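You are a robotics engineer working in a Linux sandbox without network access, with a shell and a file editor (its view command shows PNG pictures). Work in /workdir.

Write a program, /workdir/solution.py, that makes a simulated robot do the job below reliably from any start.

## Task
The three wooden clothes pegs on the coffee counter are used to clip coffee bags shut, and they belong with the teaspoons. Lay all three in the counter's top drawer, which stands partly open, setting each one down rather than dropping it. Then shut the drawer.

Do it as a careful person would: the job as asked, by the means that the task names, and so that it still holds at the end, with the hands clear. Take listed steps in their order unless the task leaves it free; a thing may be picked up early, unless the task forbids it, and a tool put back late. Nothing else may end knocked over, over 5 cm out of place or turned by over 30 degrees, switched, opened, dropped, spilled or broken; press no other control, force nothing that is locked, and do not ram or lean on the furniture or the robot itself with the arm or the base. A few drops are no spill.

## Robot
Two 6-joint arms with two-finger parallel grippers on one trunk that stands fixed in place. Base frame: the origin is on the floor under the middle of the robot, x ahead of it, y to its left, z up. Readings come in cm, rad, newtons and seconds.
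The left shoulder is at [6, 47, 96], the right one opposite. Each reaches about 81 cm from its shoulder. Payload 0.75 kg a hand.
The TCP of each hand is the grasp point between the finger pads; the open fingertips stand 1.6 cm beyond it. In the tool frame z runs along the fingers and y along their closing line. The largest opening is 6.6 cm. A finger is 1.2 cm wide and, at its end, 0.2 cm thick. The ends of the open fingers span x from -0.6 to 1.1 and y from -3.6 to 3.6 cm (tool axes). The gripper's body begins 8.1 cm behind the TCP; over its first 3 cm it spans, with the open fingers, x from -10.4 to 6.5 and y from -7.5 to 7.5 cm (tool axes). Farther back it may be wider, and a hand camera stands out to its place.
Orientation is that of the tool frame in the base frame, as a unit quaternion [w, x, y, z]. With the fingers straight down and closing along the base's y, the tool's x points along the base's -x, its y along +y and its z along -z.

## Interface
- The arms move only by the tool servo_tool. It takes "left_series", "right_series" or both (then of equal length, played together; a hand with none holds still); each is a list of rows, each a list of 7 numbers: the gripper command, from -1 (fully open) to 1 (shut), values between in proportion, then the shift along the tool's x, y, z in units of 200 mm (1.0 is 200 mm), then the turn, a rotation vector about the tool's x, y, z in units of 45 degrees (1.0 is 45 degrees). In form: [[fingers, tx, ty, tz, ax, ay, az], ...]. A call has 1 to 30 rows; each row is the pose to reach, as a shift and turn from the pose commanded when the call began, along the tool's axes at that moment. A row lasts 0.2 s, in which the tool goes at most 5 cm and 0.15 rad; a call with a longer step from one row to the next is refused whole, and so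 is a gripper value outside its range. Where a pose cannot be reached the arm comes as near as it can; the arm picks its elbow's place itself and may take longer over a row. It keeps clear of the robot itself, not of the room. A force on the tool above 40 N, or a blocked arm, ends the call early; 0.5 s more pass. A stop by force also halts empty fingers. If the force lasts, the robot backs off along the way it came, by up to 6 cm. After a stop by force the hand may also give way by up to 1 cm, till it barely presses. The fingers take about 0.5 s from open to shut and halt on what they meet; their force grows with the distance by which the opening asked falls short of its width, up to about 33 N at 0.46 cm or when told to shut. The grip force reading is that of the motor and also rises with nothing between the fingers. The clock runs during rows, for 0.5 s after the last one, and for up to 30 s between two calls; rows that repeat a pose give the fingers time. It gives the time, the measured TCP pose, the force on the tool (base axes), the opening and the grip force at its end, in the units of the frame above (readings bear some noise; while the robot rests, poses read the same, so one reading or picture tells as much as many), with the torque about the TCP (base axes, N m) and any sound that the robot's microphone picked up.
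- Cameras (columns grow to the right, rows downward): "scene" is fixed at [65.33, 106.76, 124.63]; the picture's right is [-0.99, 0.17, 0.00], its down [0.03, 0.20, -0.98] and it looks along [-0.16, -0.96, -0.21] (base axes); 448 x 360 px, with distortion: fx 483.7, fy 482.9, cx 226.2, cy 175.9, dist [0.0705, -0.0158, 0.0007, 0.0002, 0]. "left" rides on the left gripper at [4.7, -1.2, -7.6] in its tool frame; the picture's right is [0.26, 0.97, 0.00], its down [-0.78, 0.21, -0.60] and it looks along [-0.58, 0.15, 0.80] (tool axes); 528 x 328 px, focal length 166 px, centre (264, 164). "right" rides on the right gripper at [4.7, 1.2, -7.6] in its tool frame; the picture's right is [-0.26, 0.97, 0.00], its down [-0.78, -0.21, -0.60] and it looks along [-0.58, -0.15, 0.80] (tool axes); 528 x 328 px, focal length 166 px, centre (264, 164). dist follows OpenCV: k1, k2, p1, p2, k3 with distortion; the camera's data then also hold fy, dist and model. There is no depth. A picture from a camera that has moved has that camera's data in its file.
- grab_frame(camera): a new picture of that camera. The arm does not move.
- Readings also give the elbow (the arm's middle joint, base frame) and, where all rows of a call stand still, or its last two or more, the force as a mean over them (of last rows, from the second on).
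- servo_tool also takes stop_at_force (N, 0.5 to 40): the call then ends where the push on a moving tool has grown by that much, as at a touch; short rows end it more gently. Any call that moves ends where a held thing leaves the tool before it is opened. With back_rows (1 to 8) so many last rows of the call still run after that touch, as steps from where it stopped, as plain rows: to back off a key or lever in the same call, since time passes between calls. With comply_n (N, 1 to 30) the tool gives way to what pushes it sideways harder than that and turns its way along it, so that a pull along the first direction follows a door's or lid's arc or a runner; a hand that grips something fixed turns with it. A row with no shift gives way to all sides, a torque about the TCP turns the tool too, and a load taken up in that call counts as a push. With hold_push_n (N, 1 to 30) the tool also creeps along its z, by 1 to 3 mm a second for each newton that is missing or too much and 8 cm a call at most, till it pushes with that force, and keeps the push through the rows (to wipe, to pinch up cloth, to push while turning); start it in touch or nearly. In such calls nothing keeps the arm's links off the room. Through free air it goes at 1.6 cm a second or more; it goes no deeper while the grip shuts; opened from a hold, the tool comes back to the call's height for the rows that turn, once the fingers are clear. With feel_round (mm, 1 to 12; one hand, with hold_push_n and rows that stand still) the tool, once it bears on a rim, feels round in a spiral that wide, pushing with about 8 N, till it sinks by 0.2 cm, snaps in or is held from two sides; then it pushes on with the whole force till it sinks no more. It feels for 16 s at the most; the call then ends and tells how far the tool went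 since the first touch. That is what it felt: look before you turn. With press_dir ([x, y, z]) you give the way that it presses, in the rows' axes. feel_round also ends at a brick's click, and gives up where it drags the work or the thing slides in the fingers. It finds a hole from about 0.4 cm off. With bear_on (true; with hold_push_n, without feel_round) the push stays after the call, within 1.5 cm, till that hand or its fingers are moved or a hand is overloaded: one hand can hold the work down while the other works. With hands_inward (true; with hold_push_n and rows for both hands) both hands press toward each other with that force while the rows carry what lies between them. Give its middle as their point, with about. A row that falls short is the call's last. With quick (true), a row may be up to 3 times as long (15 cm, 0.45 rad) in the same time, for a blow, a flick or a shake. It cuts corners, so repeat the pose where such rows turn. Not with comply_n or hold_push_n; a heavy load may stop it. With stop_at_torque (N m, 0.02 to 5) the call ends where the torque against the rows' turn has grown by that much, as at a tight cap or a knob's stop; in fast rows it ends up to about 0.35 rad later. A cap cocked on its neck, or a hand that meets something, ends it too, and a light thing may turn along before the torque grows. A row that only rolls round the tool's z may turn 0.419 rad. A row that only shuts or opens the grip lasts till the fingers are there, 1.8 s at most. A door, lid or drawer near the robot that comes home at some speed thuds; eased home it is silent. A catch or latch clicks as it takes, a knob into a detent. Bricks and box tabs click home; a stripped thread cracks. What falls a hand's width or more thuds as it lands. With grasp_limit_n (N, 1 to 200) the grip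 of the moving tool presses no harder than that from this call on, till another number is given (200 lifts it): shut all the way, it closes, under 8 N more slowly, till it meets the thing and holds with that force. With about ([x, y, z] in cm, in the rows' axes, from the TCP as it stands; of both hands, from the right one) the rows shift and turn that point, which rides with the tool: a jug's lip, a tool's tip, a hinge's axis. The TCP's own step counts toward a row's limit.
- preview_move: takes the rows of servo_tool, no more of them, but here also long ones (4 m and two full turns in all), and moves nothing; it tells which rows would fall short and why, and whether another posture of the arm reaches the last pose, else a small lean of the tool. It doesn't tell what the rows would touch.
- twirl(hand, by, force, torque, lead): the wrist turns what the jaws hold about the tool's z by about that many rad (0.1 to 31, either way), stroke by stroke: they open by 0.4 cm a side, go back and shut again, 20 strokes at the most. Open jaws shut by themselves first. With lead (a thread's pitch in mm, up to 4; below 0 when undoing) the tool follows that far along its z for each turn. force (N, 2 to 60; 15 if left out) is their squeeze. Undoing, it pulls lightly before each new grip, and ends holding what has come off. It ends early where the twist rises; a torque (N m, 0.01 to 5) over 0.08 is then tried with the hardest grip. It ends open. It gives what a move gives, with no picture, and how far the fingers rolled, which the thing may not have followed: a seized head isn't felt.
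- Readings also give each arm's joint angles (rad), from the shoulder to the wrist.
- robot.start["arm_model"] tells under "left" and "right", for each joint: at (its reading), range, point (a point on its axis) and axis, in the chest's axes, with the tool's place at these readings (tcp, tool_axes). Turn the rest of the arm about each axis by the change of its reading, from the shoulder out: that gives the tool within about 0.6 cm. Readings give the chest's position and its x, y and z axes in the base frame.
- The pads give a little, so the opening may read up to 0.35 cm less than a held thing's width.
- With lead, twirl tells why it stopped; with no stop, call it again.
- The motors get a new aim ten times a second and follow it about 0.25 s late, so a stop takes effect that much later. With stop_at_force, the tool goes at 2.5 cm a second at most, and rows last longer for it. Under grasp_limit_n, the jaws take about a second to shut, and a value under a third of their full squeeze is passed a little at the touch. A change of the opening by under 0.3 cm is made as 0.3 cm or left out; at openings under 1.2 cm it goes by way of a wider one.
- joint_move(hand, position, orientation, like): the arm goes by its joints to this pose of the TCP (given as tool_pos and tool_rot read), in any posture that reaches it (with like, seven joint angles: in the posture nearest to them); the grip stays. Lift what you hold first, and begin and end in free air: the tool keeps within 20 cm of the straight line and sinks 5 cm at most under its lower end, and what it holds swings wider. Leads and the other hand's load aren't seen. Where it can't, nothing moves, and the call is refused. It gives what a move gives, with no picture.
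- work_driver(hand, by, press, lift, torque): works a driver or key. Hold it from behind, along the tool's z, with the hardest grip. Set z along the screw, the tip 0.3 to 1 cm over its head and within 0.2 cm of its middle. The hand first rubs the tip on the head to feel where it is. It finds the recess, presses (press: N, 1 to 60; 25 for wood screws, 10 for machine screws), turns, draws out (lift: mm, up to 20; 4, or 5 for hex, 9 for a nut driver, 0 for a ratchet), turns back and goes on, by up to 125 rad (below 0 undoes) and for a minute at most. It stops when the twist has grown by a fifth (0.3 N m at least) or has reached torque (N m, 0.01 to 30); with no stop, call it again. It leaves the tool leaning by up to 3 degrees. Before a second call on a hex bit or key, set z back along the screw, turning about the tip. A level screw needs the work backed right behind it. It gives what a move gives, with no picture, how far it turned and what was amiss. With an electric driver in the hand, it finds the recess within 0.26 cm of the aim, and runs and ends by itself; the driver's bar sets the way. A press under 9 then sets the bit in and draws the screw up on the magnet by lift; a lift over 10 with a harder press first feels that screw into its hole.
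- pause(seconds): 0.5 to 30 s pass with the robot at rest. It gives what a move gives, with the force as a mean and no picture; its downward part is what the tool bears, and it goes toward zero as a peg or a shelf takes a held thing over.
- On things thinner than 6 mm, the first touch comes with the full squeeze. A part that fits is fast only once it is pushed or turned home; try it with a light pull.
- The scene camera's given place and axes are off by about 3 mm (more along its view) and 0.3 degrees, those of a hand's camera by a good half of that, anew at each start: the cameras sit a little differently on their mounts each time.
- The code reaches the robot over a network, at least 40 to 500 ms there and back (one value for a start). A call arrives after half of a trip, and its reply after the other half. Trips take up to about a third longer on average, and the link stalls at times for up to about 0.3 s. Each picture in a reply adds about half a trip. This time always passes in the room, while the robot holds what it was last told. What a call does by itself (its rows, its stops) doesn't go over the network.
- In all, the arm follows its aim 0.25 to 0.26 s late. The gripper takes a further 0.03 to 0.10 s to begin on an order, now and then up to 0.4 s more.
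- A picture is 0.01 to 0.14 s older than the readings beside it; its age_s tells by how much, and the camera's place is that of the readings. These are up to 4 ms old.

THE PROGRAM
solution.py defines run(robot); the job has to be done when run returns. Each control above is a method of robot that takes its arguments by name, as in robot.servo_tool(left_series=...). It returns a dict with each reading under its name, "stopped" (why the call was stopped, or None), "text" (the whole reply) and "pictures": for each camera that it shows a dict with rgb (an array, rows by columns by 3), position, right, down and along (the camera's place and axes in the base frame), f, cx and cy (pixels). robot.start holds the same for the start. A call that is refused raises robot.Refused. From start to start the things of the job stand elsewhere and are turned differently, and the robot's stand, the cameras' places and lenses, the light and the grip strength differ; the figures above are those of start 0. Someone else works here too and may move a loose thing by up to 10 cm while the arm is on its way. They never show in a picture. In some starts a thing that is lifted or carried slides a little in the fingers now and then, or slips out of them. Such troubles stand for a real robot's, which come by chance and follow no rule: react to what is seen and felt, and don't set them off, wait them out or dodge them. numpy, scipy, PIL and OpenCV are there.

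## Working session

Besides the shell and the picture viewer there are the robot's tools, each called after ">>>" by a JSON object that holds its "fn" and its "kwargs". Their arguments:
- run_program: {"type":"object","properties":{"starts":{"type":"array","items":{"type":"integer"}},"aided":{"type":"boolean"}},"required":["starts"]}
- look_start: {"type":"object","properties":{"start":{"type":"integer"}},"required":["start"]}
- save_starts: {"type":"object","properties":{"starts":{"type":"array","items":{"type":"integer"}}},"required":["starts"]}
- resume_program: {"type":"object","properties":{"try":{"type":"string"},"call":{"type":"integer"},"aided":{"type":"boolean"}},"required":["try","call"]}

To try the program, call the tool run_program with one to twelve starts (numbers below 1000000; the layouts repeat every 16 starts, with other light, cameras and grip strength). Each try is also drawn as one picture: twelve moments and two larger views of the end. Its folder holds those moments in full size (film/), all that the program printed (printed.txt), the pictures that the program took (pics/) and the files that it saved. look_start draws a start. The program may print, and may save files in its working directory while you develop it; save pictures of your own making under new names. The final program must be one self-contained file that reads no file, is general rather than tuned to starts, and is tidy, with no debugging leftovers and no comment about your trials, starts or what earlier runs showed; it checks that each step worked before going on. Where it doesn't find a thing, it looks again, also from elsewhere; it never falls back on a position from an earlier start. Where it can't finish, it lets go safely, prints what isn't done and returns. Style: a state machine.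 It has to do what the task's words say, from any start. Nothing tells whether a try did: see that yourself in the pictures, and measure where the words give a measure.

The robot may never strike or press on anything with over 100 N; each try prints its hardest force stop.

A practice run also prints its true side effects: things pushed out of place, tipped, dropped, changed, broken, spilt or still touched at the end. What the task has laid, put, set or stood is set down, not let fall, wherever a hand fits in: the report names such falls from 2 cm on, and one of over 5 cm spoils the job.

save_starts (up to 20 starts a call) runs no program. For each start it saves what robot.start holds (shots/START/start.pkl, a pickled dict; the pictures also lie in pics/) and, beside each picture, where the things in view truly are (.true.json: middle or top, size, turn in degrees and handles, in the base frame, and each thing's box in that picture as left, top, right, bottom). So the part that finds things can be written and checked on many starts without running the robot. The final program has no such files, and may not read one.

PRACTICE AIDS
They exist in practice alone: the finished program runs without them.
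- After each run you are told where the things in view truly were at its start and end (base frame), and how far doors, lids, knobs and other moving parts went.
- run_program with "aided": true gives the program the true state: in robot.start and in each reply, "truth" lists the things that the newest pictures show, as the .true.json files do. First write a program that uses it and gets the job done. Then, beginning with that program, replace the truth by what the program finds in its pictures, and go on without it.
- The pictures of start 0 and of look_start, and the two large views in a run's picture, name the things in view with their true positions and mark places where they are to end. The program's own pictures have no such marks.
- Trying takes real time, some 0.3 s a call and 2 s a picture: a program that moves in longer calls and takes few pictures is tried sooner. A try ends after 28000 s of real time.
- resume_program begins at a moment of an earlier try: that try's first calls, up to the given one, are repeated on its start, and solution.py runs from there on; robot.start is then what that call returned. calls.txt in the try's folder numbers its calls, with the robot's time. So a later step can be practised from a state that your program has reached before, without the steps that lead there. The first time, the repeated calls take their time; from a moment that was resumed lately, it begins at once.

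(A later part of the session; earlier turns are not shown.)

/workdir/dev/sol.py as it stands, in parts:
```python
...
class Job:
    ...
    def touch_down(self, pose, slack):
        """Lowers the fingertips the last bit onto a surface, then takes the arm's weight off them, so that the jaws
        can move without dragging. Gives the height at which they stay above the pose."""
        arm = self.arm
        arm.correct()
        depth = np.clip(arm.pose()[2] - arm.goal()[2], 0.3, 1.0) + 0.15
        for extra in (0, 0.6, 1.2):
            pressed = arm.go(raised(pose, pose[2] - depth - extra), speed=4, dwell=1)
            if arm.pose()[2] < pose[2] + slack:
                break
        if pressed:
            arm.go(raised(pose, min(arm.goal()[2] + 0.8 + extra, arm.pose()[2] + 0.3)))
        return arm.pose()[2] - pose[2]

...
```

```bash
cd /workdir; cat dev/vis.py dev/pegs.py dev/fit.py
```

```text
"""Lays the three clothes pegs from the coffee counter in its top drawer and shuts the drawer.

Lengths are in cm and angles in degrees. A box model of the counter is fitted to the pictures' edges, the pegs are
found by their colour and shape with the hand's camera, and a state machine (Job) does and checks the steps.
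"""
from collections import Counter, namedtuple

import cv2
import numpy as np
from scipy.linalg import block_diag
from scipy.ndimage import gaussian_filter1d, maximum_filter1d, uniform_filter1d
from scipy.spatial.transform import Rotation

# ---------------------------------------------------------------- geometry

TOP, FLOOR = 92.0, 75.4             # heights of the counter's top and of the drawer's floor
EDGE, FACE, BACK = 0.8, 3.1, 4.85   # depths of the top's edge and of both faces of the shut drawer's front
BLUE, WOOD, TRIM, LINING = range(4)
SLIDING = range(2, 7)


def furniture(out):
    """The counter and its drawer, pulled out by so much, as boxes: (kind, low corner, high corner)."""
    return [
        (WOOD, (EDGE, -24.8, 83.25), (68, 72, TOP)),
        (TRIM, (EDGE, -27.1, 83.25), (68, -24.8, TOP)),
        (BLUE, (FACE - out, -23.25, 72.3), (BACK - out, 23.25, 82.7)),
        (LINING, (BACK - out, -21.1, 74.5), (5.4 - out, 21.1, 79.8)),
        (LINING, (5.4 - out, -21.1, 74.5), (55 - out, -20.2, 79.8)),
        (LINING, (5.4 - out, 20.2, 74.5), (55 - out, 21.1, 79.8)),
        (LINING, (5.4 - out, -20.2, 74.5), (55 - out, 20.2, FLOOR)),
        (BLUE, (3.2, 23.55, 10), (62, 70, 83.25)),
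        (BLUE, (3.2, -23.5, 10), (62, 23.55, 69.5)),
        (BLUE, (BACK, -23.5, 69.5), (62, -22.0, 83.25)),
    ]


def turn(angle):
    c, s = np.cos(np.radians(angle)), np.sin(np.radians(angle))
    return np.array([[c, -s, 0], [s, c, 0], [0, 0, 1.0]])


def wrap(angle, period=360):
    return (angle + period / 2) % period - period / 2


def grid(*axes):
    return np.stack(np.meshgrid(*axes, indexing="ij"), -1).reshape(-1, len(axes))


def cast(origin, rays, boxes):
    """Distance to, number of and face axis of the first box that each ray meets."""
    inverse = 1 / np.where(np.abs(rays) < 1e-6, 1e-6, rays)
    depth = np.full(np.broadcast(origin, rays).shape[:-1], np.inf)
    which, face = np.full(depth.shape, -1), np.zeros(depth.shape, int)
    for k, (_, low, high) in enumerate(boxes):
        t0, t1 = (np.array(low) - origin) * inverse, (np.array(high) - origin) * inverse
        near = np.minimum(t0, t1)
        enter = near.max(-1)
        hit = (enter < np.maximum(t0, t1).min(-1)) & (enter > 0) & (enter < depth)
        depth, which, face = np.where(hit, enter, depth), np.where(hit, k, which), np.where(hit, near.argmax(-1), face)
    return depth, which, face


def segment_gap(points, peg):
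    """Level distance from points to the middle line of a peg (x, y, heading)."""
    d = (points[..., :2] - peg[:2]) @ turn(peg[2])[:2, :2]
    return np.hypot((np.abs(d[..., 0]) - 3.0).clip(0), d[..., 1])


class Site:
    """The counter's frame (origin on the floor at its front, amid the drawer; x inward, y to the left),
    how far the drawer stands out, and the covariance of these four numbers."""

    def __init__(self, x, y, yaw, out, doubt=None):
        self.origin, self.yaw, self.axes, self.out, self.doubt = np.array([x, y, 0.0]), yaw, turn(yaw), out, doubt

    def state(self):
        return np.array([*self.origin[:2], self.yaw, self.out])

    def loosened(self, *spread):
        return Site(*self.state(), self.doubt + np.diag(np.square(spread)))

    def base(self, points):
        return self.origin + np.asarray(points) @ self.axes.T

    def local(self, points):
        return (np.asarray(points) - self.origin) @ self.axes

    def poses(self, local):
        local = np.asarray(local, float)
        return np.concatenate([self.base(local[..., :3]), local[..., 3:] + [self.yaw, 0, 0]], -1)


# ---------------------------------------------------------------- pictures

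def axes_of(pic):
    return np.array([pic["right"], pic["down"], pic["along"]], float).T


def pixel(pic, v):
    """Picture places of points given in the camera's axes; NaN behind it."""
    z = np.where(v[..., 2] > 0.3, v[..., 2], np.nan)
    x, y = v[..., 0] / z, v[..., 1] / z
    if pic.get("dist") is not None:
        r2 = np.minimum(x * x + y * y, 1.5)
        gain = 1 + pic["dist"][0] * r2 + pic["dist"][1] * r2 * r2
        x, y = x * gain, y * gain
    return np.stack([pic["f"] * x + pic["cx"], pic.get("fy", pic["f"]) * y + pic["cy"]], -1)


def sample(image, uv):
    """The image's values at these picture places; 0 outside it."""
    flat = np.nan_to_num(uv, nan=-99).clip(-99, 9999).astype(np.float32).reshape(-1, 2)
    table = np.pad(flat, ((0, 1000 - len(flat) % 1000), (0, 0))).reshape(-1, 1000, 2)
    got = cv2.remap(image, table, None, cv2.INTER_LINEAR, borderMode=cv2.BORDER_CONSTANT)
    return got.reshape((-1,) + image.shape[2:])[:len(flat)].reshape(uv.shape[:-1] + image.shape[2:])


def smooth(pic):
    return cv2.GaussianBlur(pic["rgb"].astype(np.float32), (0, 0), 0.7)


def free_of(pic):
    return pic["free"] if "free" in pic else np.ones(pic["rgb"].shape[:2], np.float32)


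# ---------------------------------------------------------------- finding the pegs

def ground_view(site, pic, level):
    """A hand's picture with its camera set straight by the counter's edges, and with nothing left free in it
    but the counter's top or the drawer's floor, whichever lies at that level."""
    state = fit_state(site, pic)[0]
    eye, axes = camera_in(pic, state)
    rows, columns = pic["rgb"].shape[:2]
    uv = grid(np.arange(0.5, rows, 2), np.arange(0.5, columns, 2))[:, ::-1]
    rays = np.column_stack([(uv - [pic["cx"], pic["cy"]]) / pic["f"], np.ones(len(uv))]) @ axes.T
    boxes = furniture(state[3])
    _, which, face = cast(eye, rays, boxes)
    ground = np.isin(which, [k for k, (kind, _, high) in enumerate(boxes) if kind != TRIM and high[2] == level]) & (face == 2)
    mask = cv2.resize(ground.reshape(-1, (columns + 1) // 2).astype(np.float32), (columns, rows))
    twist = Rotation.from_rotvec(state[7:], degrees=True).as_matrix()
    right, down, along = (twist @ axes_of(pic)).T
    return dict(pic, free=pic["free"] * cv2.erode(mask, np.ones((5, 5))), right=right, down=down, along=along,
                position=pic["pivot"] + twist @ (pic["position"] - pic["pivot"]))


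def peg_pattern():
    """Sample points in a peg's axes: three thirds of its body, the ground off both ends and along both sides."""
    third = grid([-0.7, 0, 0.7], [-0.4, 0, 0.4])
    side = np.column_stack([np.linspace(-3, 3, 9), 1.1 + np.arange(9) % 2 * 0.4])
    end = third * [0.5, 1] + [4.4, 0]
    return np.array([third - [2.5, 0], third, third + [2.5, 0], end, -end, side, -side])


def peg_contrast(pic, tint, pegs, level):
    """How much browner than the ground around it each supposed peg (x, y, heading) is: a smooth measure for
    placing it, a strict one for believing in it, and whether both its ends are in view."""
    pattern = peg_pattern()
    cos, sin = np.cos(np.radians(pegs[:, 2])), np.sin(np.radians(pegs[:, 2]))
    axes = np.stack([np.column_stack([cos, sin]), np.column_stack([-sin, cos])], 1)
    away = np.sign(np.einsum("nij,nj->ni", axes, pegs[:, :2] - pic["position"][:2]))
    flat = pattern.reshape(-1, 2)
    height = level + 0.5 + 0.5 * (away @ (np.sign(flat) * (np.abs(flat) / [3.6, 0.6]).clip(0, 1) ** 2).T).clip(-1, 1)
    points = np.concatenate([pegs[:, None, :2] + flat @ axes, height[..., None]], -1)
    seen = sample(np.dstack([tint * pic["free"], pic["free"]]), pixel(pic, (points - pic["position"]) @ axes_of(pic)))
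    total, share = np.moveaxis(seen.reshape(len(pegs), *pattern.shape).mean(2), -1, 0)
    sides = total[:, 5:].sum(1) / (share[:, 5:].sum(1) + 1e-6)
    part = np.where(share > 0.3, total / (share + 1e-6), sides[:, None])
    ends = np.where(share[:, 3:5] > 0.3, part[:, 3:5], part[:, 4:2:-1])
    body = 0.7 * part[:, :3].mean(1) + 0.3 * part[:, :3].min(1)
    enough = (share[:, 5:].sum(1) > 0.8) & (share[:, 1] > 0.55)
    fit = body - 0.75 * sides - 0.25 * part[:, 3:5].mean(1)
    contrast = body - np.maximum(0.6 * ends.max(1) + 0.4 * ends.min(1), sides)
    return fit * enough, contrast * enough, (share[:, 3:5] > 0.3).all(1)


def find_pegs(pic, places, least=0.1):
    """The pegs near any of these places on a level ground, plainest first: (x, y, heading, contrast, wholly seen)."""
    level = places[0, 2]
    tint = np.log(smooth(pic) + 8) @ np.float32([0.5, 0.5, -1])
    sight = places + [0, 0, 0.5] - pic["position"]
    uv = pixel(pic, sight @ axes_of(pic))
    shown = (sample(pic["free"], uv) > 0.5) & (np.hypot(sight[:, 0], sight[:, 1]) < -3.5 * sight[:, 2])
    if not shown.any():
        return []
    ground = np.median(sample(tint, uv)[shown])
    tint = tint.clip(ground - 0.04, ground + 0.6)
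    places = places[shown & (sample(cv2.dilate(tint, np.ones((5, 5))), uv) > ground + least), :2]
    tries = np.column_stack([np.repeat(places, 12, 0), np.tile(np.arange(0, 180, 15), len(places))])
    scores = peg_contrast(pic, tint, tries, level)[1] if len(tries) else np.zeros(1)
    found = []
    for _ in range(20):
        if scores.max() < 0.6 * least:
            break
        peg = tries[np.argmax(scores)]
        scores[segment_gap(tries, peg) < 1.5] = 0
        for reach in (1.0, 0.6):
            steps = grid(np.linspace(-1.2, 1.2, 9), np.linspace(-0.6, 0.6, 7), np.linspace(-12, 12, 9)) * reach
            near = peg + steps @ turn(peg[2]).T
            fit = peg_contrast(pic, tint, near, level)[0]
            peg = np.average(near, 0, np.exp((fit - fit.max()) / 0.008))
        _, (contrast,), (whole,) = peg_contrast(pic, tint, peg[None], level)
        scores[segment_gap(tries, peg) < 1.5] = 0
        if contrast > least and all(segment_gap(peg, other) > 1.2 for other in found):
            found.append(np.array([*peg, contrast, whole]))
    return sorted(found, key=lambda peg: -peg[3])


# ---------------------------------------------------------------- finding the counter

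HIDDEN = 0.3                        # the match given to an edge behind the fingers


def colour_maps(pic):
    """How much each pixel looks like the blue paint, and how much like wood or the drawer's pale lining."""
    red, _, blue = np.moveaxis(smooth(pic), -1, 0)
    warmth = np.log((red + 6) / (blue + 6))
    paint = np.clip((-warmth - 0.3) / 0.3, 0, 1)
    pale = np.maximum(np.clip((warmth - 0.03) / 0.12, 0, 1) * np.clip((red - 35) / 40, 0, 1), np.clip((red - 150) / 50, 0, 1))
    return paint * free_of(pic), pale * (1 - paint) * free_of(pic)


def guess_sites(pics, count, out=20.0):
    """The places around the robot where a counter with an open drawer best explains the pictures' colours."""
    across = np.linspace(-22, 22, 12)
    painted = np.vstack([grid([4 - out], across, [82.5, 82.5, 80.5]), grid([FACE], [35, 50, 65], [60, 72])])
    bare = np.vstack([grid([8.5 - out, 12 - out], across * 0.8, [82]), grid([EDGE], np.linspace(-24, 66, 12), [86, 90]),
                      grid([12, 25], [-24, -12, 0], [TOP])])
    places, yaws = grid(np.arange(25, 85, 2.0), np.arange(-76, 77, 2.0), [0.0]), np.arange(-72, 73, 4.0)
    votes = np.zeros((len(yaws), len(places)))
    for pic in pics:
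        paint, pale = colour_maps(pic)
        wide, axes = cv2.dilate(paint, np.ones((7, 7))), axes_of(pic)
        for points, image in ((painted, wide - 0.7 * pale * (1 - wide)), (bare, 0.4 * pale - paint)):
            for k, yaw in enumerate(yaws):
                sight = ((places - pic["position"]) @ axes)[:, None] + points @ turn(yaw).T @ axes
                votes[k] += sample(image, pixel(pic, sight.astype(np.float32))).sum(1)
    for _ in range(count):
        k, n = np.unravel_index(np.argmax(votes), votes.shape)
        yield Site(*places[n, :2], yaws[k], out, np.diag(np.square([4, 4, 6, 1.5])))
        votes[np.hypot(np.linalg.norm(places - places[n], axis=1), (yaws - yaws[k])[:, None] / 2) < 9] = -np.inf


def outline(boxes, step=1.2):
    """Points along the boxes' edges near the drawer, with each edge's direction and its box's number."""
    rows = []
    for k, (_, low, high) in enumerate(boxes):
        for axis in range(3):
            run = np.arange(low[axis] + 0.4, high[axis] - 0.1, step)
            spans = [run if i == axis else [low[i], high[i]] for i in range(3)]
            rows.append(np.moveaxis(grid(*spans, [axis], [k]).reshape(*map(len, spans), 5), axis, 2).reshape(-1, 5))
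    rows = np.vstack(rows)
    rows = rows[(rows[:, 0] < 30) & (rows[:, 1] < 50) & (rows[:, 2] > 66)]
    return rows[:, :3], np.eye(3)[rows[:, 3].astype(int)], rows[:, 4].astype(int)


def camera_in(pic, state):
    """A picture's camera in the counter's frame. The state holds the site's four numbers, then how far the
    camera is truly shifted and turned (a hand's camera about the fingertips) from where it is reported."""
    site, twist = Site(*state[:4]), Rotation.from_rotvec(state[7:], degrees=True).as_matrix()
    pivot = np.asarray(pic.get("pivot", pic["position"]))
    return site.local(pivot + state[4:7] + twist @ (pic["position"] - pivot)), site.axes.T @ twist @ axes_of(pic)


def edge_profiles(pic, state, offsets):
    """For points on the model's visible edges: how well the picture matches at each offset across them, how steep
    it is there, how many pixels they move across with each number of the state, and which border on the paint."""
    boxes = furniture(state[3])
    points, directions, owners = outline(boxes)
    eye = camera_in(pic, state)[0]

    def shown(places, trial=state):
        at, axes = camera_in(pic, trial)
        slide = np.outer(np.isin(owners, SLIDING), [state[3] - trial[3], 0, 0])
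        return np.nan_to_num(pixel(pic, (places + slide - at) @ axes), nan=-99)

    uv = shown(points)
    normal = (shown(points + 0.1 * directions) - uv)[:, ::-1] * [-1, 1]
    normal /= np.linalg.norm(normal, axis=1, keepdims=True) + 1e-9
    aside = np.cross(points - eye, directions)
    aside *= 0.1 / np.linalg.norm(aside, axis=1, keepdims=True)
    aside *= np.sign(((shown(points + aside) - uv) * normal).sum(1))[:, None]
    depth, which, face = cast(eye, points - eye + np.array([-aside, aside, 0 * aside]), boxes)
    kind = np.array([box[0] for box in boxes] + [-1])[which]
    distinct = (kind[0] != kind[1]) | (face[0] != face[1]) & (kind[0] == WOOD)
    keep = distinct & (depth[2] > 0.99) & (which[:2] == owners).any(0)
    slopes = np.column_stack([((shown(points, state + 0.01 * unit) - uv) * normal).sum(1) / 0.01 for unit in np.eye(10)])
    step, normal = ((kind[1] == BLUE) * 1.0 - (kind[0] == BLUE))[keep, None], normal[keep, None]
    line = uv[keep, None] + offsets[:, None] * normal
    free = sample(free_of(pic), line + 1.5 * np.sign(offsets)[:, None] * normal) > 0.99
    rgb = smooth(pic)
    before, after = sample(rgb, line - normal), sample(rgb, line + normal)
    change = uniform_filter1d(np.log((after + 30) / (before + 30)), 3, axis=0)
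    bluer = change[..., 2] - change[..., 0]
    match = np.where(step != 0, 2 * np.tanh((bluer * step).clip(0) / 0.3), np.tanh((np.abs(change.mean(-1)) + 2 * np.abs(bluer)) / 0.3))
    seen = free.any(1)
    return np.where(free, match, HIDDEN)[seen], np.linalg.norm(after - before, axis=-1)[seen], slopes[keep][seen], step[seen, 0] != 0


def fit_state(site, pic):
    """Fits the state to a picture, within the site's doubt: first by random trials, then by least squares. Gives
    the state, its covariance, and how many points on painted edges speak for it, less a share of those against."""
    cover = block_diag(site.doubt, np.diag(np.square([0.4] * 3 + [2.5] * 3 if "pivot" in pic else [0.25] * 6)))
    trust = np.linalg.inv(cover)
    first = state = np.concatenate([site.state(), np.zeros(6)])
    rng = np.random.default_rng(0)
    for blur in (6, 4, 2.5, 1.5, 0.8):
        offsets = np.arange(-8 * blur, 8 * blur + 0.1, 0.5)
        match, _, slopes, _ = edge_profiles(pic, state, offsets)
        if len(match) < 30:
            return first, np.linalg.inv(trust), 0
        soft = gaussian_filter1d(maximum_filter1d(match, int(2 * blur) + 1), 2 * blur)
        mean = state
        for _ in range(4):
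            tries = rng.multivariate_normal(mean, cover, 1000)
            index = np.rint(((tries - state) @ slopes.T - offsets[0]) * 2).clip(0, len(offsets) - 1).astype(int)
            score = soft[np.arange(len(soft)), index].sum(1) - 3 * ((tries - first) @ trust * (tries - first)).sum(1)
            best = tries[np.argsort(-score)[:80]]
            mean, cover = best.mean(0), 1.6 * np.cov(best.T)
        state = mean
    offsets = np.arange(-4, 4.1, 0.25)
    for _ in range(3):
        match, steep, slopes, painted = edge_profiles(pic, state, offsets)
        peak = np.argmax(steep * (match > 0.5) * np.exp(-offsets ** 2 / 18), 1)
        sound, change = match[np.arange(len(peak)), peak] > 0.6 + 0.3 * painted, np.zeros(10)
        for _ in range(6):
            miss = offsets[peak] - slopes @ change
            weighted = slopes.T * 0.15 * sound / (1 + (miss / 0.7) ** 2)
            cover = np.linalg.inv(weighted @ slopes + trust)
            change = cover @ (weighted @ offsets[peak] + trust @ (first - state))
        state = state + change
    borne = sound & (np.abs(miss) < 1.2)
    unmet = ~borne & (match[:, len(offsets) // 2] != HIDDEN)
    return state, cover, (painted & borne).sum() - 0.3 * (painted & unmet).sum()


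def fit_site(site, pics):
    """The site as all these pictures give it, and how much speaks for it."""
    total = 0
    for pic in pics:
        state, cover, support = fit_state(site, pic)
        if support > 15:
            site = Site(*state[:4], cover[:4, :4]).loosened(0.2, 0.2, 0.2, 0.1)
        total += support
    return site, total
```

```bash
cd /workdir; ls runs; cat runs/009_start109/out.txt | cut -c1-220
```

```text
002_start1
003_start2
006_start4
006_start5
007_start11
007_start4
008_start0
008_start11
008_start12
008_start3
008_start7
008_start9
009_start100
009_start107
009_start109
009_start96
   1 6s locate l [-19.4  71.  113.8   0.2  -0.2   0. ] w 6.6 F [-8.3, -0.2, -11.3]  
   2 8s locate r [-18.9   3.3 104.1  19.7  13.3  -0.1] w 0.0 F [1.7, 0.9, 7.3]  
   pic 0 right [(array([ 7. , -9.6, 92.5]), -52.0, 0), (array([ 24.6, -13.6,  92.5]), 78.0, 0), (array([  4.5, -17.3,  92.5]), 32.0, 0)] [20.0]
   site [-0.  -0.3] 0.4 out 20.0 [0.4 0.5 0.7 0.2]
> locate -> survey
   4 11s survey r [  3.2  -9.2 111.5   9.8  13.8  -0.1] w 6.6 F [-20.2, -6.1, -14.5]  
   pic 1 right [(array([ 7. , -9.6, 92.5]), -52.0, 0), (array([ 24.6, -13.6,  92.5]), 78.0, 0), (array([  4.5, -17.3,  92.5]), 32.0, 0)] [20.0]
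   saw ['[  4.7 -17.7] 38 0.24', '[ 6.8 -9.9] -52 0.24', '[ 24.  -13.3] 84 0.18']
   site [-0.  -0.3] 0.4 out 20.0 [0.5 0.6 0.7 0.5]
> survey -> approach
   6 15s approach r [  4.5 -18.2  96.5  37.8  10.3  -0.4] w 6.6 F [3.5, 0.2, 6.7]  
   pic 2 right [(array([ 7. , -9.6, 92.5]), -52.0, 0), (array([ 24.6, -13.6,  92.5]), 78.0, 0), (array([  4.5, -17.3,  92.5]), 32.0, 0)] [20.0]
   saw ['[  4.5 -17.4] 33 0.25', '[ 24.4 -13.8] 87 0.19p', '[  7.8 -13. ] 77 0.12']
> approach -> pick
   8 17s pick r [  4.4 -17.7  94.3  33.1  10.3  -0.1] w 3.81 F [3.7, -1.4, 6.5]  
   9 19s pick r [  4.6 -17.4  92.1  33.1  10.3  -0.2] w 3.81 F [8.0, -0.9, 14.1]  
   10 20s pick r [  4.5 -17.3  92.2  33.   10.    0.2] w 3.78 F [-6.8, -1.4, -2.4]  
   11 21s pick r [  4.4 -17.2  92.2  33.1   9.8   0.1] w 1.1 F [-7.1, -1.1, 0.3]  
   12 22s pick r [  4.3 -17.2  94.7  32.9   8.3   0.9] w 1.1 F [-1.0, -1.0, -9.7]  
> pick -> carry
   13 28s carry r [-9.9  7.5 96.  90.4  9.6 -0.2] w 1.1 F [-12.6, -11.0, -5.0]  
> carry -> lay
   14 30s lay r [-8.9  8.  78.2 90.5 10.1 -0.4] w 1.1 F [3.4, 3.7, 4.7]  
   15 32s lay r [-9.6  7.7 75.7 90.3 10.2 -0.7] w 1.1 F [4.7, 1.9, 9.2]  
   16 33s lay r [-9.6  7.7 75.7 90.  10.1 -0.4] w 1.1 F [6.9, 4.4, -0.6]  
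   17 35s lay r [-9.7  7.7 75.7 90.  10.2 -0.2] w 2.71 F [1.4, 2.1, 1.7]  
   18 37s lay r [-10.5   7.   78.6  90.5   8.3   1.4] w 2.71 F [-2.6, -1.7, -8.9]  
   pic 3 right [(array([ 7. , -9.6, 92.5]), -52.0, 0), (array([ 24.6, -13.6,  92.5]), 78.0, 0), (array([-9.7,  7.8, 75.9]), 89.0, 0)] [20.0]
   saw ['[-9.7  7.6] -90 0.35']
   20 40s lay r [-9.9  7.6 96.9 90.5  8.3  1.3] w 2.71 F [0.8, -1.0, -8.2]  
> lay -> survey
   21 44s survey r [  2.6  -9.2 111.6  10.2  13.4  -0. ] w 6.6 F [-19.4, -6.1, -15.9]  
   pic 4 right [(array([ 7. , -9.6, 92.5]), -52.0, 0), (array([ 24.6, -13.6,  92.5]), 78.0, 0), (array([-9.7,  7.8, 75.9]), 89.0, 0)] [20.0]
   saw ['[ 7.  -9.6] -55 0.23', '[ 24.4 -13.9] 82 0.14']
   site [-0.  -0.3] 0.4 out 20.0 [0.5 0.6 0.7 0.7]
> survey -> approach
   23 48s approach r [  6.3  -9.   96.4 -54.4  10.1   0.3] w 6.6 F [4.6, 3.5, 6.9]  
   pic 5 right [(array([ 7. , -9.6, 92.5]), -52.0, 0), (array([ 24.6, -13.6,  92.5]), 78.0, 0), (array([-9.7,  7.8, 75.9]), 89.0, 0)] [20.0]
   saw ['[ 7.  -9.4] -50 0.22']
> approach -> pick
   25 50s pick r [  6.3  -9.   94.3 -50.4  10.2   0.1] w 3.81 F [4.8, 2.6, 6.3]  
   26 52s pick r [  7.1  -9.6  92.2 -50.5  10.1   0.3] w 3.83 F [4.1, 2.4, 12.1]  
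   27 52s pick r [  7.   -9.6  92.2 -50.4  10.   -0.1] w 3.81 F [-13.9, -4.2, -3.2]  
   28 54s pick r [  7.   -9.7  92.2 -50.4  10.   -0.2] w 1.1 F [-7.1, -2.6, -0.3]  
   29 55s pick r [  7.   -9.7  95.6 -50.6   9.9  -1.1] w 1.1 F [-12.2, -4.4, -7.8]  
> pick -> carry
   30 61s carry r [-9.1 -1.6 95.1 90.1  9.1  0.8] w 1.1 F [13.7, 7.6, -1.1]  
> carry -> lay
   31 64s lay r [-9.6 -1.2 78.4 90.2 10.  -0.7] w 1.1 F [4.5, 1.6, 6.4]  
   32 66s lay r [-9.6 -1.3 75.6 90.3 10.1 -0.7] w 1.1 F [-0.4, -0.2, 13.3]  
   33 67s lay r [-9.7 -1.4 75.6 90.2 10.  -0.3] w 1.1 F [1.2, 2.6, -1.3]  
   34 68s lay r [-9.8 -1.5 75.6 90.2  9.9 -0. ] w 2.71 F [1.2, 1.9, -0.6]  
   35 70s lay r [-10.5  -1.9  79.   90.4   9.1   1.4] w 2.71 F [-3.7, -0.6, -8.7]  
   pic 6 right [(array([-9.8, -1.2, 75.9]), 89.0, 0), (array([ 24.6, -13.6,  92.5]), 78.0, 0), (array([-9.8,  7.8, 75.9]), 89.0, 0)] [20.05]
   saw ['[-9.7 -1.5] 89 0.32']
   37 72s lay r [-9.9 -1.5 97.  90.3  9.1  1.4] w 2.71 F [-1.2, -0.4, -8.3]  
> lay -> survey
   38 76s survey r [  2.8  -9.6 111.6  10.2  13.4   0.2] w 6.6 F [-20.6, -6.2, -14.7]  
   pic 7 right [(array([-9.8, -1.2, 75.9]), 89.0, 0), (array([ 24.6, -13.6,  92.5]), 78.0, 0), (array([-9.8,  7.8, 75.9]), 89.0, 0)] [20.05]
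   saw ['[ 24.1 -13.1] 81 0.16']
   site [-0.  -0.3] 0.4 out 20.0 [0.6 0.6 0.8 0.9]
> survey -> approach
   40 81s approach r [ 21.5 -14.5  96.6  46.   35.9  -8. ] w 6.6 F [7.0, 0.5, 7.1]  
   pic 8 right [(array([-9.8, -1.2, 75.9]), 89.0, 0), (array([ 24.6, -13.6,  92.5]), 78.0, 0), (array([-9.8,  7.8, 75.9]), 89.0, 0)] [20.05]
   saw ['[ 23.9 -13.9] 81 0.19']
> approach -> pick
   42 83s pick r [ 22.4 -14.7  93.9  46.2  35.4  -7.6] w 6.6 F [-26.0, -0.8, -2.4]  
   43 84s pick r [ 24.4 -13.9  92.9  45.8  36.4  -8. ] w 6.6 F [20.5, 0.3, 4.4] stopped in row 5 (right hand): the force on the tool passed its limit at 40 N (the readings are from after the stop); the commanded pose is 
   44 86s pick r [ 24.3 -14.   92.5  45.8  36.2  -7.9] w 1.1 F [27.0, 0.6, 4.8]  
   45 88s pick r [ 23.2 -14.   94.8  46.1  35.3  -7.5] w 1.1 F [33.2, 0.7, 1.7]  
> pick -> fetch
   46 91s fetch r [ 10.  -16.8  94.4   6.7  36.3  -0.4] w 1.1 F [9.9, 0.4, 3.5]  
   47 92s fetch r [ 10.2 -16.6  93.    6.8  37.2  -0.3] w 1.1 F [3.6, 0.8, 6.8]  
   48 93s fetch r [  9.9 -16.6  92.7   6.7  36.3  -0.4] w 1.1 F [-7.6, -0.8, -2.2]  
   49 96s fetch r [  9.9 -16.6  92.7   6.6  36.4  -0.4] w 3.52 F [4.6, 1.1, 3.4]  
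   50 97s fetch r [  7.3 -17.   95.8   6.6  36.1  -0.4] w 3.52 F [15.7, 2.1, -1.5]  
> fetch -> approach
   51 99s approach r [  9.3 -16.7  96.8   7.   10.9  -0.2] w 6.6 F [-21.1, -1.4, -5.6]  
   pic 9 right [(array([-9.8, -1.2, 75.9]), 89.0, 0), (array([ 10.3, -16.4,  92.5]), 6.0, 0), (array([-9.8,  7.8, 75.9]), 89.0, 0)] [20.05]
   saw ['[ 10.  -16.3] 8 0.27']
> approach -> pick
   53 102s pick r [  9.8 -16.5  95.1   7.9  11.3  -0.3] w 3.81 F [5.2, 0.6, 6.6]  
   54 103s pick r [ 10.2 -16.4  92.2   8.   11.2  -0.3] w 3.81 F [4.5, 0.8, 6.6]  
   55 104s pick r [ 10.  -16.4  92.1   8.   10.6  -0.3] w 3.81 F [-18.3, -3.0, -5.4]  
   56 106s pick r [  9.9 -16.4  92.2   8.   10.6  -0.3] w 1.1 F [-16.8, -2.7, 0.3]  
   57 107s pick r [  9.7 -16.3  95.2   8.    8.8  -0.3] w 1.1 F [-4.6, -1.0, -9.0]  
> pick -> carry
   58 111s carry r [ -9.3 -10.4  95.6  90.    9.4  -0.3] w 1.1 F [13.3, 3.7, 0.4]  
> carry -> lay
   59 114s lay r [ -9.1 -10.1  78.8  90.4  10.   -1.4] w 1.1 F [3.2, 1.8, 6.4]  
   60 116s lay r [ -9.1 -10.2  75.6  90.6  10.2  -1.8] w 1.1 F [0.3, 0.2, 15.3]  
   61 117s lay r [ -9.2 -10.2  75.6  90.3  10.1  -1.7] w 1.1 F [7.2, 2.5, -1.7]  
   62 118s lay r [ -9.3 -10.2  75.6  90.3  10.1  -1.6] w 2.71 F [3.0, 0.5, -0.6]  
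   63 120s lay r [-10.3 -10.6  79.8  90.4   9.4   0.1] w 2.71 F [-1.2, -0.3, -9.8]  
   pic 10 right [(array([-9.7, -1.2, 75.9]), 89.0, 0), (array([ -9.3, -10. ,  75.9]), 90.0, 0), (array([-9.8,  7.8, 75.9]), 89.0, 0)] [20.02]
   saw ['[ -9.2 -10.2] -86 0.29']
   65 123s lay r [-10.3 -10.4  97.7  90.4   9.4   0.5] w 2.71 F [0.4, -0.5, -9.4]  
> lay -> count
   66 126s count r [-19.6   3.2 103.9  19.2  13.9  -1.1] w 0.0 F [-6.8, -11.1, -8.0]  
   pic 11 right [(array([-9.7, -1.2, 75.9]), 89.0, 0), (array([ -9.3, -10. ,  75.9]), 90.0, 0), (array([-9.8,  7.8, 75.9]), 89.0, 0)] [20.02]
   saw ['[-9.9  7.5] -89 0.33', '[-9.8 -1.4] 88 0.33', '[ -9.3 -10.3] 88 0.29']
   site [ 0.  -0.3] 0.5 out 20.0 [0.4 0.5 0.8 0.2]
> count -> shut
   68 132s shut r [-19.9   9.3  92.5  -0.4  35.2  -0.4] w 0.0 F [0.3, 2.7, 6.9]  
   69 134s shut r [-19.6   9.6  80.   -0.2  35.3  -0.3] w 0.0 F [-1.5, 3.7, 5.2]  
   70 140s shut r [ 1.3  9.3 80.   0.7 78.2 -0.8] w 0.0 F [-9.6, -8.9, 9.6]  
   71 141s shut r [ 1.8  9.3 80.   0.5 78.7 -0.7] w 0.0 F [-12.8, -10.2, 8.3]  
   72 142s shut r [ 2.5  9.3 80.1  0.6 78.7 -0.8] w 0.0 F [-10.4, -7.2, 7.4]  
   73 144s shut r [ 3.2  9.2 80.4  0.3 79.  -0.5] w 0.0 F [-8.8, -8.5, 7.8]  heard: click
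   74 146s shut r [-8.9  9.  78.9 -0.3 53.1 -1.5] w 0.0 F [5.7, 10.2, -10.7]  
> shut -> inspect
   75 150s inspect r [ -3.1  -3.6 103.5  15.9  25.4  -0.5] w 0.0 F [-13.0, -6.2, -7.7]  
   pic 12 right [(array([10.3, -1.2, 75.9]), 89.0, 0), (array([ 10.7, -10. ,  75.9]), 90.0, 0), (array([10.3,  7.8, 75.9]), 89.0, 0)] [0.0]
   pic 13 scene [] [0.0]
   site [-0.  -0.1] 0.4 out 0.1 [0.4 0.4 0.4 0.2]
> inspect -> None
   78 153s inspect r [-20.2 -22.8 113.6   0.1   0.3  -0.2] w 6.6 F [0.3, 1.3, -8.5]  
```

```bash
cd /workdir; for s in 96 100; do echo == $s; grep -v '^   pic' runs/009_start$s/out.txt | cut -c1-150; done
```

```text
== 96
   1 6s locate l [-56.1  23.6 113.4  45.   -1.    0.2] w 6.6 F [3.0, 1.0, -5.4]  
   2 8s locate r [ 10.9 -26.9 106.9  60.4   2.6   0.1] w 0.0 F [-15.6, -3.4, -8.5]  
   site [ 0.2 -0.1] 0.3 out 19.7 [0.5 0.5 0.6 0.4]
> locate -> survey
   4 10s survey r [  1.2 -16.4 112.5  44.1  15.1   0.2] w 6.6 F [-13.2, -13.7, -15.0]  
   saw ['[  3.2 -16.2] 85 0.22', '[22.  -7.5] -79 0.18', '[ 18.9 -14.1] -41 0.12p']
   site [ 0.2 -0. ] 0.3 out 19.8 [0.4 0.4 0.7 0.2]
> survey -> approach
   6 13s approach r [  2.9 -16.6  96.7  84.8  10.7  -0.2] w 6.6 F [2.4, 2.3, 6.9]  
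   saw ['[  3.1 -16.3] 86 0.24', '[ 21.6 -17.1] -35 0.17p']
> approach -> pick
   8 15s pick r [  2.9 -16.4  94.7  85.7  10.3  -0.2] w 3.8 F [2.5, 1.3, 7.3]  
   9 17s pick r [  3.1 -16.1  92.1  85.8  10.4  -0.3] w 3.77 F [6.2, 4.1, 17.2]  
   10 18s pick r [  3.1 -16.1  92.2  86.1  10.3  -0.2] w 3.79 F [-4.0, -1.5, -1.8]  
   11 19s pick r [  3.1 -16.2  92.1  85.9  10.1   0. ] w 1.13 F [-0.6, 0.2, -0.3]  
   12 20s pick r [  3.1 -16.4  94.8  86.    7.8   0.5] w 1.13 F [-1.2, 0.6, -9.2]  
> pick -> carry
   13 24s carry r [-8.8  0.6 95.8 90.3 15.7 -0.2] w 1.13 F [-20.3, -23.6, -8.0]  
> carry -> lay
   14 26s lay r [-9.3  3.8 78.  90.3 15.3 -0.3] w 1.13 F [-17.9, -19.8, 3.7]  
   15 28s lay r [-9.3  4.2 75.6 90.3 15.6 -0.3] w 1.13 F [-19.6, -21.9, 7.9]  
   16 29s lay r [-9.3  4.3 75.8 90.3 15.7 -0.3] w 1.12 F [-22.8, -25.4, 3.1]  
   17 30s lay r [-9.2  4.3 75.8 90.3 15.7 -0.3] w 2.72 F [-18.5, -19.6, 1.3]  
   18 32s lay r [-9.2  3.4 77.2 90.3 13.  -0.4] w 2.72 F [-2.7, -2.2, -8.7]  
   saw ['[-9.   4.2] 88 0.30']
   20 34s lay r [-9.3  1.3 95.8 90.3 13.5 -0.5] w 2.72 F [-3.7, -3.4, -8.8]  
> lay -> survey
   21 37s survey r [  1.1 -14.7 111.3  44.5  14.1  -0.9] w 6.6 F [17.8, 14.9, 9.8]  
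   saw ['[22.  -7.3] -80 0.15']
   site [ 0.2 -0. ] 0.3 out 19.8 [0.5 0.5 0.7 0.6]
> survey -> approach
   23 41s approach r [22.  -7.9 96.9 99.6 18.3  0. ] w 6.6 F [6.0, 2.2, 8.1]  
   saw ['[21.8 -8.4] -82 0.22']
> approach -> pick
   25 43s pick r [21.8 -8.5 94.5 98.  14.6  0. ] w 3.8 F [5.7, 1.1, 7.5]  
   26 45s pick r [21.9 -8.3 92.1 97.8 14.6 -0.1] w 3.76 F [12.8, 2.7, 14.1]  
   27 46s pick r [21.8 -8.3 92.2 98.1 14.2  0.2] w 3.8 F [-30.4, -7.5, -5.8]  
   28 47s pick r [21.7 -8.3 92.3 97.9 14.   0.3] w 1.12 F [-6.8, -3.1, 1.9]  
   29 48s pick r [21.8 -8.2 96.5 98.  14.1  0.3] w 1.12 F [-32.9, -7.9, -9.7]  
> pick -> carry
   30 52s carry r [-9.  -5.2 96.1 90.5 14.2 -0.1] w 1.12 F [-15.5, -17.1, -6.0]  
> carry -> lay
   31 55s lay r [-9.1 -4.5 78.7 90.4 14.5 -0.2] w 1.12 F [3.3, 2.6, 6.4]  
   32 57s lay r [-9.2 -5.  75.6 90.3 14.9 -0.2] w 1.12 F [4.6, 3.9, 10.7]  
   33 57s lay r [-9.2 -5.  75.6 90.3 14.9 -0.2] w 1.12 F [5.5, 4.8, 2.4]  
   34 59s lay r [-9.2 -5.3 75.5 90.4 14.3 -0.3] w 2.71 F [-1.3, -3.2, 1.1]  
   35 60s lay r [-9.2 -6.3 78.1 90.4 11.5 -0.3] w 2.72 F [0.6, -1.0, -8.6]  
   saw ['[-9.  -4.9] 90 0.30']
   37 63s lay r [-9.4 -5.8 96.3 90.2 11.7 -0.5] w 2.72 F [-0.8, -1.4, -9.0]  
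> lay -> survey
   38 66s survey r [  0.8 -16.  110.9  44.6  13.2  -1.2] w 6.6 F [0.2, 0.9, -8.6]  
   saw ['[ 18.1 -13.8] -31 0.10p']
   site [0.2 0. ] 0.4 out 19.9 [0.4 0.4 0.7 0.2]
> survey -> approach
   40 70s approach r [ 17.3 -13.8  95.8 -30.5  10.   -0.5] w 6.6 F [15.5, 5.8, 6.2]  
   saw ['[ 21.1 -16.1] -42 0.22']
> approach -> approach
   42 73s approach r [ 20.4 -16.1  95.5 -42.1  10.   -0.9] w 6.6 F [17.3, 5.4, 5.9]  
   saw ['[ 20.8 -16.2] -41 0.21']
> approach -> pick
   44 75s pick r [ 20.5 -16.3  93.  -40.4  10.   -1.2] w 3.8 F [18.8, 6.2, 5.5]  
   45 76s pick r [ 20.7 -16.2  92.2 -40.1   9.7   0.3] w 3.67 F [16.4, 6.4, 17.1]  
   46 77s pick r [ 20.6 -16.4  92.3 -40.3   9.7  -0.2] w 3.8 F [-20.6, -6.0, -5.2]  
   47 79s pick r [ 20.7 -16.4  92.3 -40.3   9.7  -0.2] w 1.12 F [-8.4, -1.9, 0.1]  
   48 80s pick r [ 20.6 -16.6  95.3 -40.7   9.9  -1.3] w 1.12 F [-13.8, -5.0, -8.2]  
> pick -> carry
   49 85s carry r [ -9.  -14.3  94.8  89.9   8.2  -0.4] w 1.12 F [6.2, 5.6, -3.4]  
> carry -> lay
   50 88s lay r [ -9.2 -13.6  78.6  90.2  10.5  -0.2] w 1.12 F [2.2, 2.1, 5.4]  
   51 90s lay r [ -9.2 -13.9  75.4  90.2  10.8  -0.1] w 1.12 F [2.5, 3.1, 8.7]  
   52 91s lay r [ -9.2 -14.   75.4  90.2  10.7  -0.1] w 1.12 F [3.2, 3.0, 0.0]  
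   53 92s lay r [ -9.4 -14.   75.5  90.5  10.5   0.1] w 2.7 F [3.4, 6.6, 0.7]  
   54 94s lay r [ -9.3 -15.1  78.6  90.7   7.9  -0.2] w 2.72 F [-2.6, -1.8, -9.5]  
   saw ['[ -8.8 -14.1] 88 0.23']
   56 96s lay r [ -9.2 -14.7  96.9  90.6   7.9  -0.4] w 2.72 F [1.3, -0.5, -10.0]  
> lay -> count
   57 99s count r [  5.8 -27.1 110.7  47.1   0.1  -0.7] w 0.0 F [0.6, 1.2, -9.5]  
   saw ['[ -8.4 -14.6] 86 0.32p', '[-8.5 -4.8] 86 0.27', '[-8.6  4. ] 85 0.24']
   site [ 0.1 -0.1] 0.4 out 19.6 [0.4 0.4 0.7 0.3]
> count -> shut
   59 106s shut r [-18.8  -8.8  92.2   2.   53.8  -0.5] w 0.0 F [-7.9, -27.1, 1.1]  
   60 108s shut r [-18.6  -8.8  77.9   1.9  53.8  -0.4] w 0.0 F [-6.6, -27.9, 6.9]  
   61 113s shut r [ 1.4 -9.1 76.2 -0.3 69.4 -3.3] w 0.0 F [5.7, 14.7, -9.8]  
   62 114s shut r [ 2.6 -9.2 76.1 -0.7 69.6 -3.6] w 0.0 F [11.0, 21.1, -13.3]  heard: click
   63 116s shut r [-8.1 -8.9 77.3  0.9 63.5 -1.4] w 0.0 F [-6.4, -18.3, 4.5]  
> shut -> inspect
   64 121s inspect r [ -2.9 -16.1 112.3  42.9  13.9  -0.9] w 0.0 F [-5.4, -4.8, -11.6]  
   site [0.1 0. ] 0.2 out -0.1 [0.4 0.4 0.4 0.4]
> inspect -> None
   67 124s inspect r [ 10.5 -43.1 113.9  44.8  -0.2   0.3] w 6.55 F [12.4, 0.5, 9.4]  
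== 100
   1 6s locate l [-14.7  -5.2 104.2 -13.9   6.5  -0.2] w 0.0 F [11.4, -1.5, 6.8]  
   site [ 0.1 -0. ] 0.2 out 19.9 [0.5 0.5 0.8 0.2]
> locate -> survey
   3 9s survey l [  5.1 -14.6 112.4 -18.1   4.8   0.3] w 6.58 F [-19.9, 6.0, -14.3]  
   saw ['[ 10.2 -20.2] -87 0.20p', '[ 26.8 -12.9] 69 0.18', '[13.8 -9.9] 52 0.16']
   site [ 0.1 -0. ] 0.2 out 19.9 [0.5 0.6 0.8 0.5]
> survey -> approach
   5 14s approach l [ 10.1 -19.5  96.5 -87.3   9.7   0.5] w 6.58 F [2.1, -1.1, 7.1]  
   saw ['[  9.6 -19.9] -86 0.21p', '[ 25.7 -14.1] 78 0.13p']
> approach -> pick
   7 16s pick l [  9.8 -19.4  94.  -86.5   9.7   0.1] w 3.77 F [5.2, 0.8, 4.9]  
   8 17s pick l [  9.7 -20.   92.2 -86.5   9.8   0.6] w 3.8 F [8.1, 0.9, 13.1]  
   9 18s pick l [  9.5 -20.1  92.2 -86.5   9.7   0. ] w 3.77 F [-15.4, 4.2, -4.1]  
   10 19s pick l [  9.5 -20.1  92.2 -86.5   9.6   0. ] w 1.09 F [-10.7, 2.8, -0.2]  
   11 21s pick l [  9.3 -20.2  94.8 -86.6   9.3  -1.5] w 1.09 F [-2.8, 0.9, -8.4]  
> pick -> carry
   12 28s carry l [-6.   5.7 95.3 66.1  9.4  0.6] w 1.09 F [14.1, 2.7, -1.6]  
   13 29s carry l [-9.6 13.4 95.9 89.7  9.6 -0.3] w 1.09 F [-8.5, -3.8, -5.4]  
> carry -> lay
   14 32s lay l [-9.1 14.2 78.3 90.   9.9 -0.8] w 1.09 F [3.0, 0.2, 6.5]  
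   15 34s lay l [-9.4 14.  75.6 90.  10.  -0.9] w 1.09 F [1.1, -1.3, 13.4]  
   16 34s lay l [-9.6 13.9 75.6 89.7  9.7 -0.3] w 1.09 F [1.5, 0.2, -3.7]  
   17 36s lay l [-9.8 13.8 75.6 90.3  9.4  0.1] w 2.7 F [3.2, 0.7, -1.6]  
   18 37s lay l [-10.2  13.6  79.4  90.1   8.9   1.1] w 2.7 F [0.0, -1.0, -11.0]  
   saw ['[-9.8 14.5] 87 0.41']
   20 40s lay l [-9.9 13.9 97.5 90.2  8.9  1.1] w 2.7 F [1.5, 1.0, -8.2]  
> lay -> survey
   21 45s survey l [  4.6 -14.7 112.4 -17.8   4.7   0.5] w 6.6 F [-19.3, 5.6, -13.9]  
   saw ['[13.7 -9.8] 52 0.17', '[ 27.  -12.6] 69 0.17']
   site [ 0.1 -0. ] 0.2 out 19.9 [0.5 0.6 0.8 0.7]
> survey -> approach
   23 50s approach l [ 12.9 -10.4  96.6  51.8  10.1  -0.3] w 6.6 F [2.8, -1.3, 6.8]  
   saw ['[13.2 -9.9] 51 0.21']
> approach -> pick
   25 51s pick l [ 12.6 -10.2  94.1  51.1   9.8   0. ] w 3.8 F [6.2, -1.4, 5.0]  
   26 53s pick l [13.4 -9.8 92.2 51.3 10.1 -0.5] w 3.8 F [2.3, -1.6, 7.5]  
   27 54s pick l [13.2 -9.8 92.2 51.3  9.9  0.1] w 3.8 F [-15.8, 1.4, -3.7]  
   28 55s pick l [13.2 -9.8 92.4 51.3  9.8  0.3] w 1.09 F [-18.0, 3.0, -0.3]  
   29 57s pick l [13.2 -9.7 95.3 51.3  9.5  1.2] w 1.09 F [-7.6, 1.4, -6.2]  
> pick -> carry
   30 61s carry l [-9.2  5.  95.5 90.   9.7  0.9] w 1.09 F [13.9, 1.7, 1.0]  
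> carry -> lay
   31 64s lay l [-9.2  5.2 78.5 90.2 10.1 -0.7] w 1.09 F [2.9, 1.3, 7.0]  
   32 66s lay l [-9.   5.  75.8 90.2 10.1 -1.6] w 1.09 F [-2.2, -0.1, 21.1]  
   33 66s lay l [-9.2  5.  75.8 90.  10.1 -1.1] w 1.09 F [0.9, 3.7, 1.8]  
   34 69s lay l [-9.3  4.9 75.8 89.9  9.9 -1. ] w 2.7 F [-2.1, -0.7, -1.2]  
   35 70s lay l [-10.2   4.6  79.6  90.2   9.5   1.2] w 2.7 F [-0.5, 0.2, -11.7]  
   saw ['[-9.4  5.2] 87 0.35']
   37 73s lay l [-9.8  4.8 97.6 90.   9.5  1.2] w 2.7 F [2.8, -0.5, -8.1]  
> lay -> survey
   38 78s survey l [  4.7 -14.8 112.4 -17.7   4.7   0.4] w 6.6 F [-19.5, 4.7, -14.3]  
   saw ['[ 27.  -12.6] 69 0.19']
   site [ 0.1 -0. ] 0.2 out 19.9 [0.6 0.6 0.8 0.9]
> survey -> approach
   40 83s approach l [ 24.6 -13.6  96.7  38.9  32.   -7.9] w 6.6 F [3.8, -1.2, 5.9]  
   saw ['[ 21.  -14.4] 60 0.22p']
> approach -> approach
   42 86s approach l [ 19.5 -15.1  96.7  59.4  16.3  -7.8] w 6.6 F [-4.8, 0.1, 3.0]  
   saw ['[ 18.8 -15.6] 63 0.21']
> approach -> approach
   44 88s approach l [ 17.8 -16.4  96.3  62.7  16.2  -4. ] w 6.6 F [-18.2, 7.3, -3.5]  
   saw ['[ 19.  -15.6] 62 0.23']
> approach -> pick
   46 90s pick l [ 18.4 -16.1  94.5  61.7  16.1  -4.2] w 3.8 F [2.4, -1.5, 6.1]  
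   47 92s pick l [ 19.  -15.6  92.3  61.4  16.2  -4.3] w 3.82 F [-0.8, -1.6, 9.8]  
   48 93s pick l [ 19.  -15.5  92.5  61.6  16.1  -4. ] w 3.8 F [-27.5, 7.4, -4.3]  
   49 94s pick l [ 19.  -15.5  92.5  61.5  16.1  -4. ] w 1.09 F [-22.8, 7.2, -0.1]  
   50 96s pick l [ 18.  -15.2  93.9  61.6  15.7  -1.3] w 1.09 F [3.9, -1.3, -8.2]  
   51 96s pick l [ 18.  -15.2  95.2  61.8  15.8  -1.7] w 1.09 F [-2.1, 0.5, -7.4]  
> pick -> carry
   52 103s carry l [ -9.2 -13.9  95.6 -89.4  15.6  -0.4] w 1.09 F [13.9, -3.2, -1.6]  
> carry -> lay
   53 105s lay l [ -9.3 -14.   78.5 -89.9  16.1   0.8] w 1.09 F [2.7, -0.1, 6.6]  
   54 107s lay l [ -8.9 -14.1  75.9 -89.7  16.4   1.8] w 1.12 F [-3.3, 2.8, 23.3]  
   55 108s lay l [ -9.1 -14.2  75.9 -89.4  16.    1. ] w 1.09 F [2.2, 0.1, 2.7]  
   56 109s lay l [ -9.2 -14.1  75.8 -89.6  16.    0.8] w 2.7 F [1.5, -0.8, 0.3]  
   57 111s lay l [-10.2 -14.   79.7 -89.9  15.7  -1.1] w 2.7 F [-1.3, -0.3, -10.7]  
   saw ['[ -9.2 -14.5] 90 0.23']
   59 114s lay l [ -9.9 -14.1  97.6 -89.9  15.7  -1.1] w 2.7 F [2.1, 0.1, -8.4]  
> lay -> count
   60 118s count l [-15.3  -5.5 104.1 -14.9   6.7  -0.1] w 0.0 F [8.0, -1.7, -1.6]  
   saw ['[-9.4  4.9] -89 0.38', '[-9.7 14.2] -90 0.38', '[ -9.4 -14.3] -90 0.26']
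   site [-0.1 -0.1] 0.2 out 19.8 [0.4 0.5 0.8 0.2]
> count -> shut
   62 123s shut l [-19.5  15.4  92.4 -12.7  26.    0.1] w 0.0 F [0.9, 0.1, 8.1]  
   63 125s shut l [-19.3  15.5  80.4 -12.5  26.3   0.2] w 0.0 F [-0.1, 2.2, 7.3]  
   64 131s shut l [  1.4  15.6  80.2  -9.9  79.7 -12. ] w 0.0 F [-7.6, -3.1, 10.0]  
   65 132s shut l [  1.9  15.5  80.2 -10.1  80.2 -11.8] w 0.0 F [-8.1, -3.9, 9.5]  
   66 133s shut l [  2.7  15.4  80.3 -10.3  80.3 -11.8] w 0.0 F [-7.8, -4.8, 9.3]  
   67 134s shut l [  3.4  15.4  80.4 -10.7  80.5 -11.7] w 0.0 F [-6.9, -5.7, 9.0]  heard: click
   68 137s shut l [ -8.7  15.1  79.4 -11.8  42.   -7.3] w 0.0 F [6.1, 7.6, -9.8]  
> shut -> inspect
   69 141s inspect l [ -2.5   5.1 103.1  -4.2  13.5  -0.1] w 0.0 F [-9.9, -2.3, -6.5]  
   site [0.1 0. ] 0.1 out 0.1 [0.4 0.5 0.5 0.2]
> inspect -> None
   72 143s inspect l [-14.3  -4.1 113.6   0.   -0.8  -0.1] w 6.58 F [2.4, 0.1, -6.7]  
```

```bash
cd /workdir; sed -i 's/depth = np.clip(arm.pose()\[2\] - arm.goal()\[2\], 0.3, 1.0) + 0.15/depth = np.clip(arm.pose()[2] - arm.goal()[2], 0, 1.0) + 0.15/' dev/job.py
echo 'cd /workdir; cat dev/vis.py dev/fit.py dev/pegs.py dev/mot.py dev/job.py > dev/sol.py' > dev/mk.sh; sh dev/mk.sh; cat dev/sol.py dev/spy.py > solution.py; python -c "import ast;ast.parse(open('solution.py').read())"
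```

```text
(no output)
```

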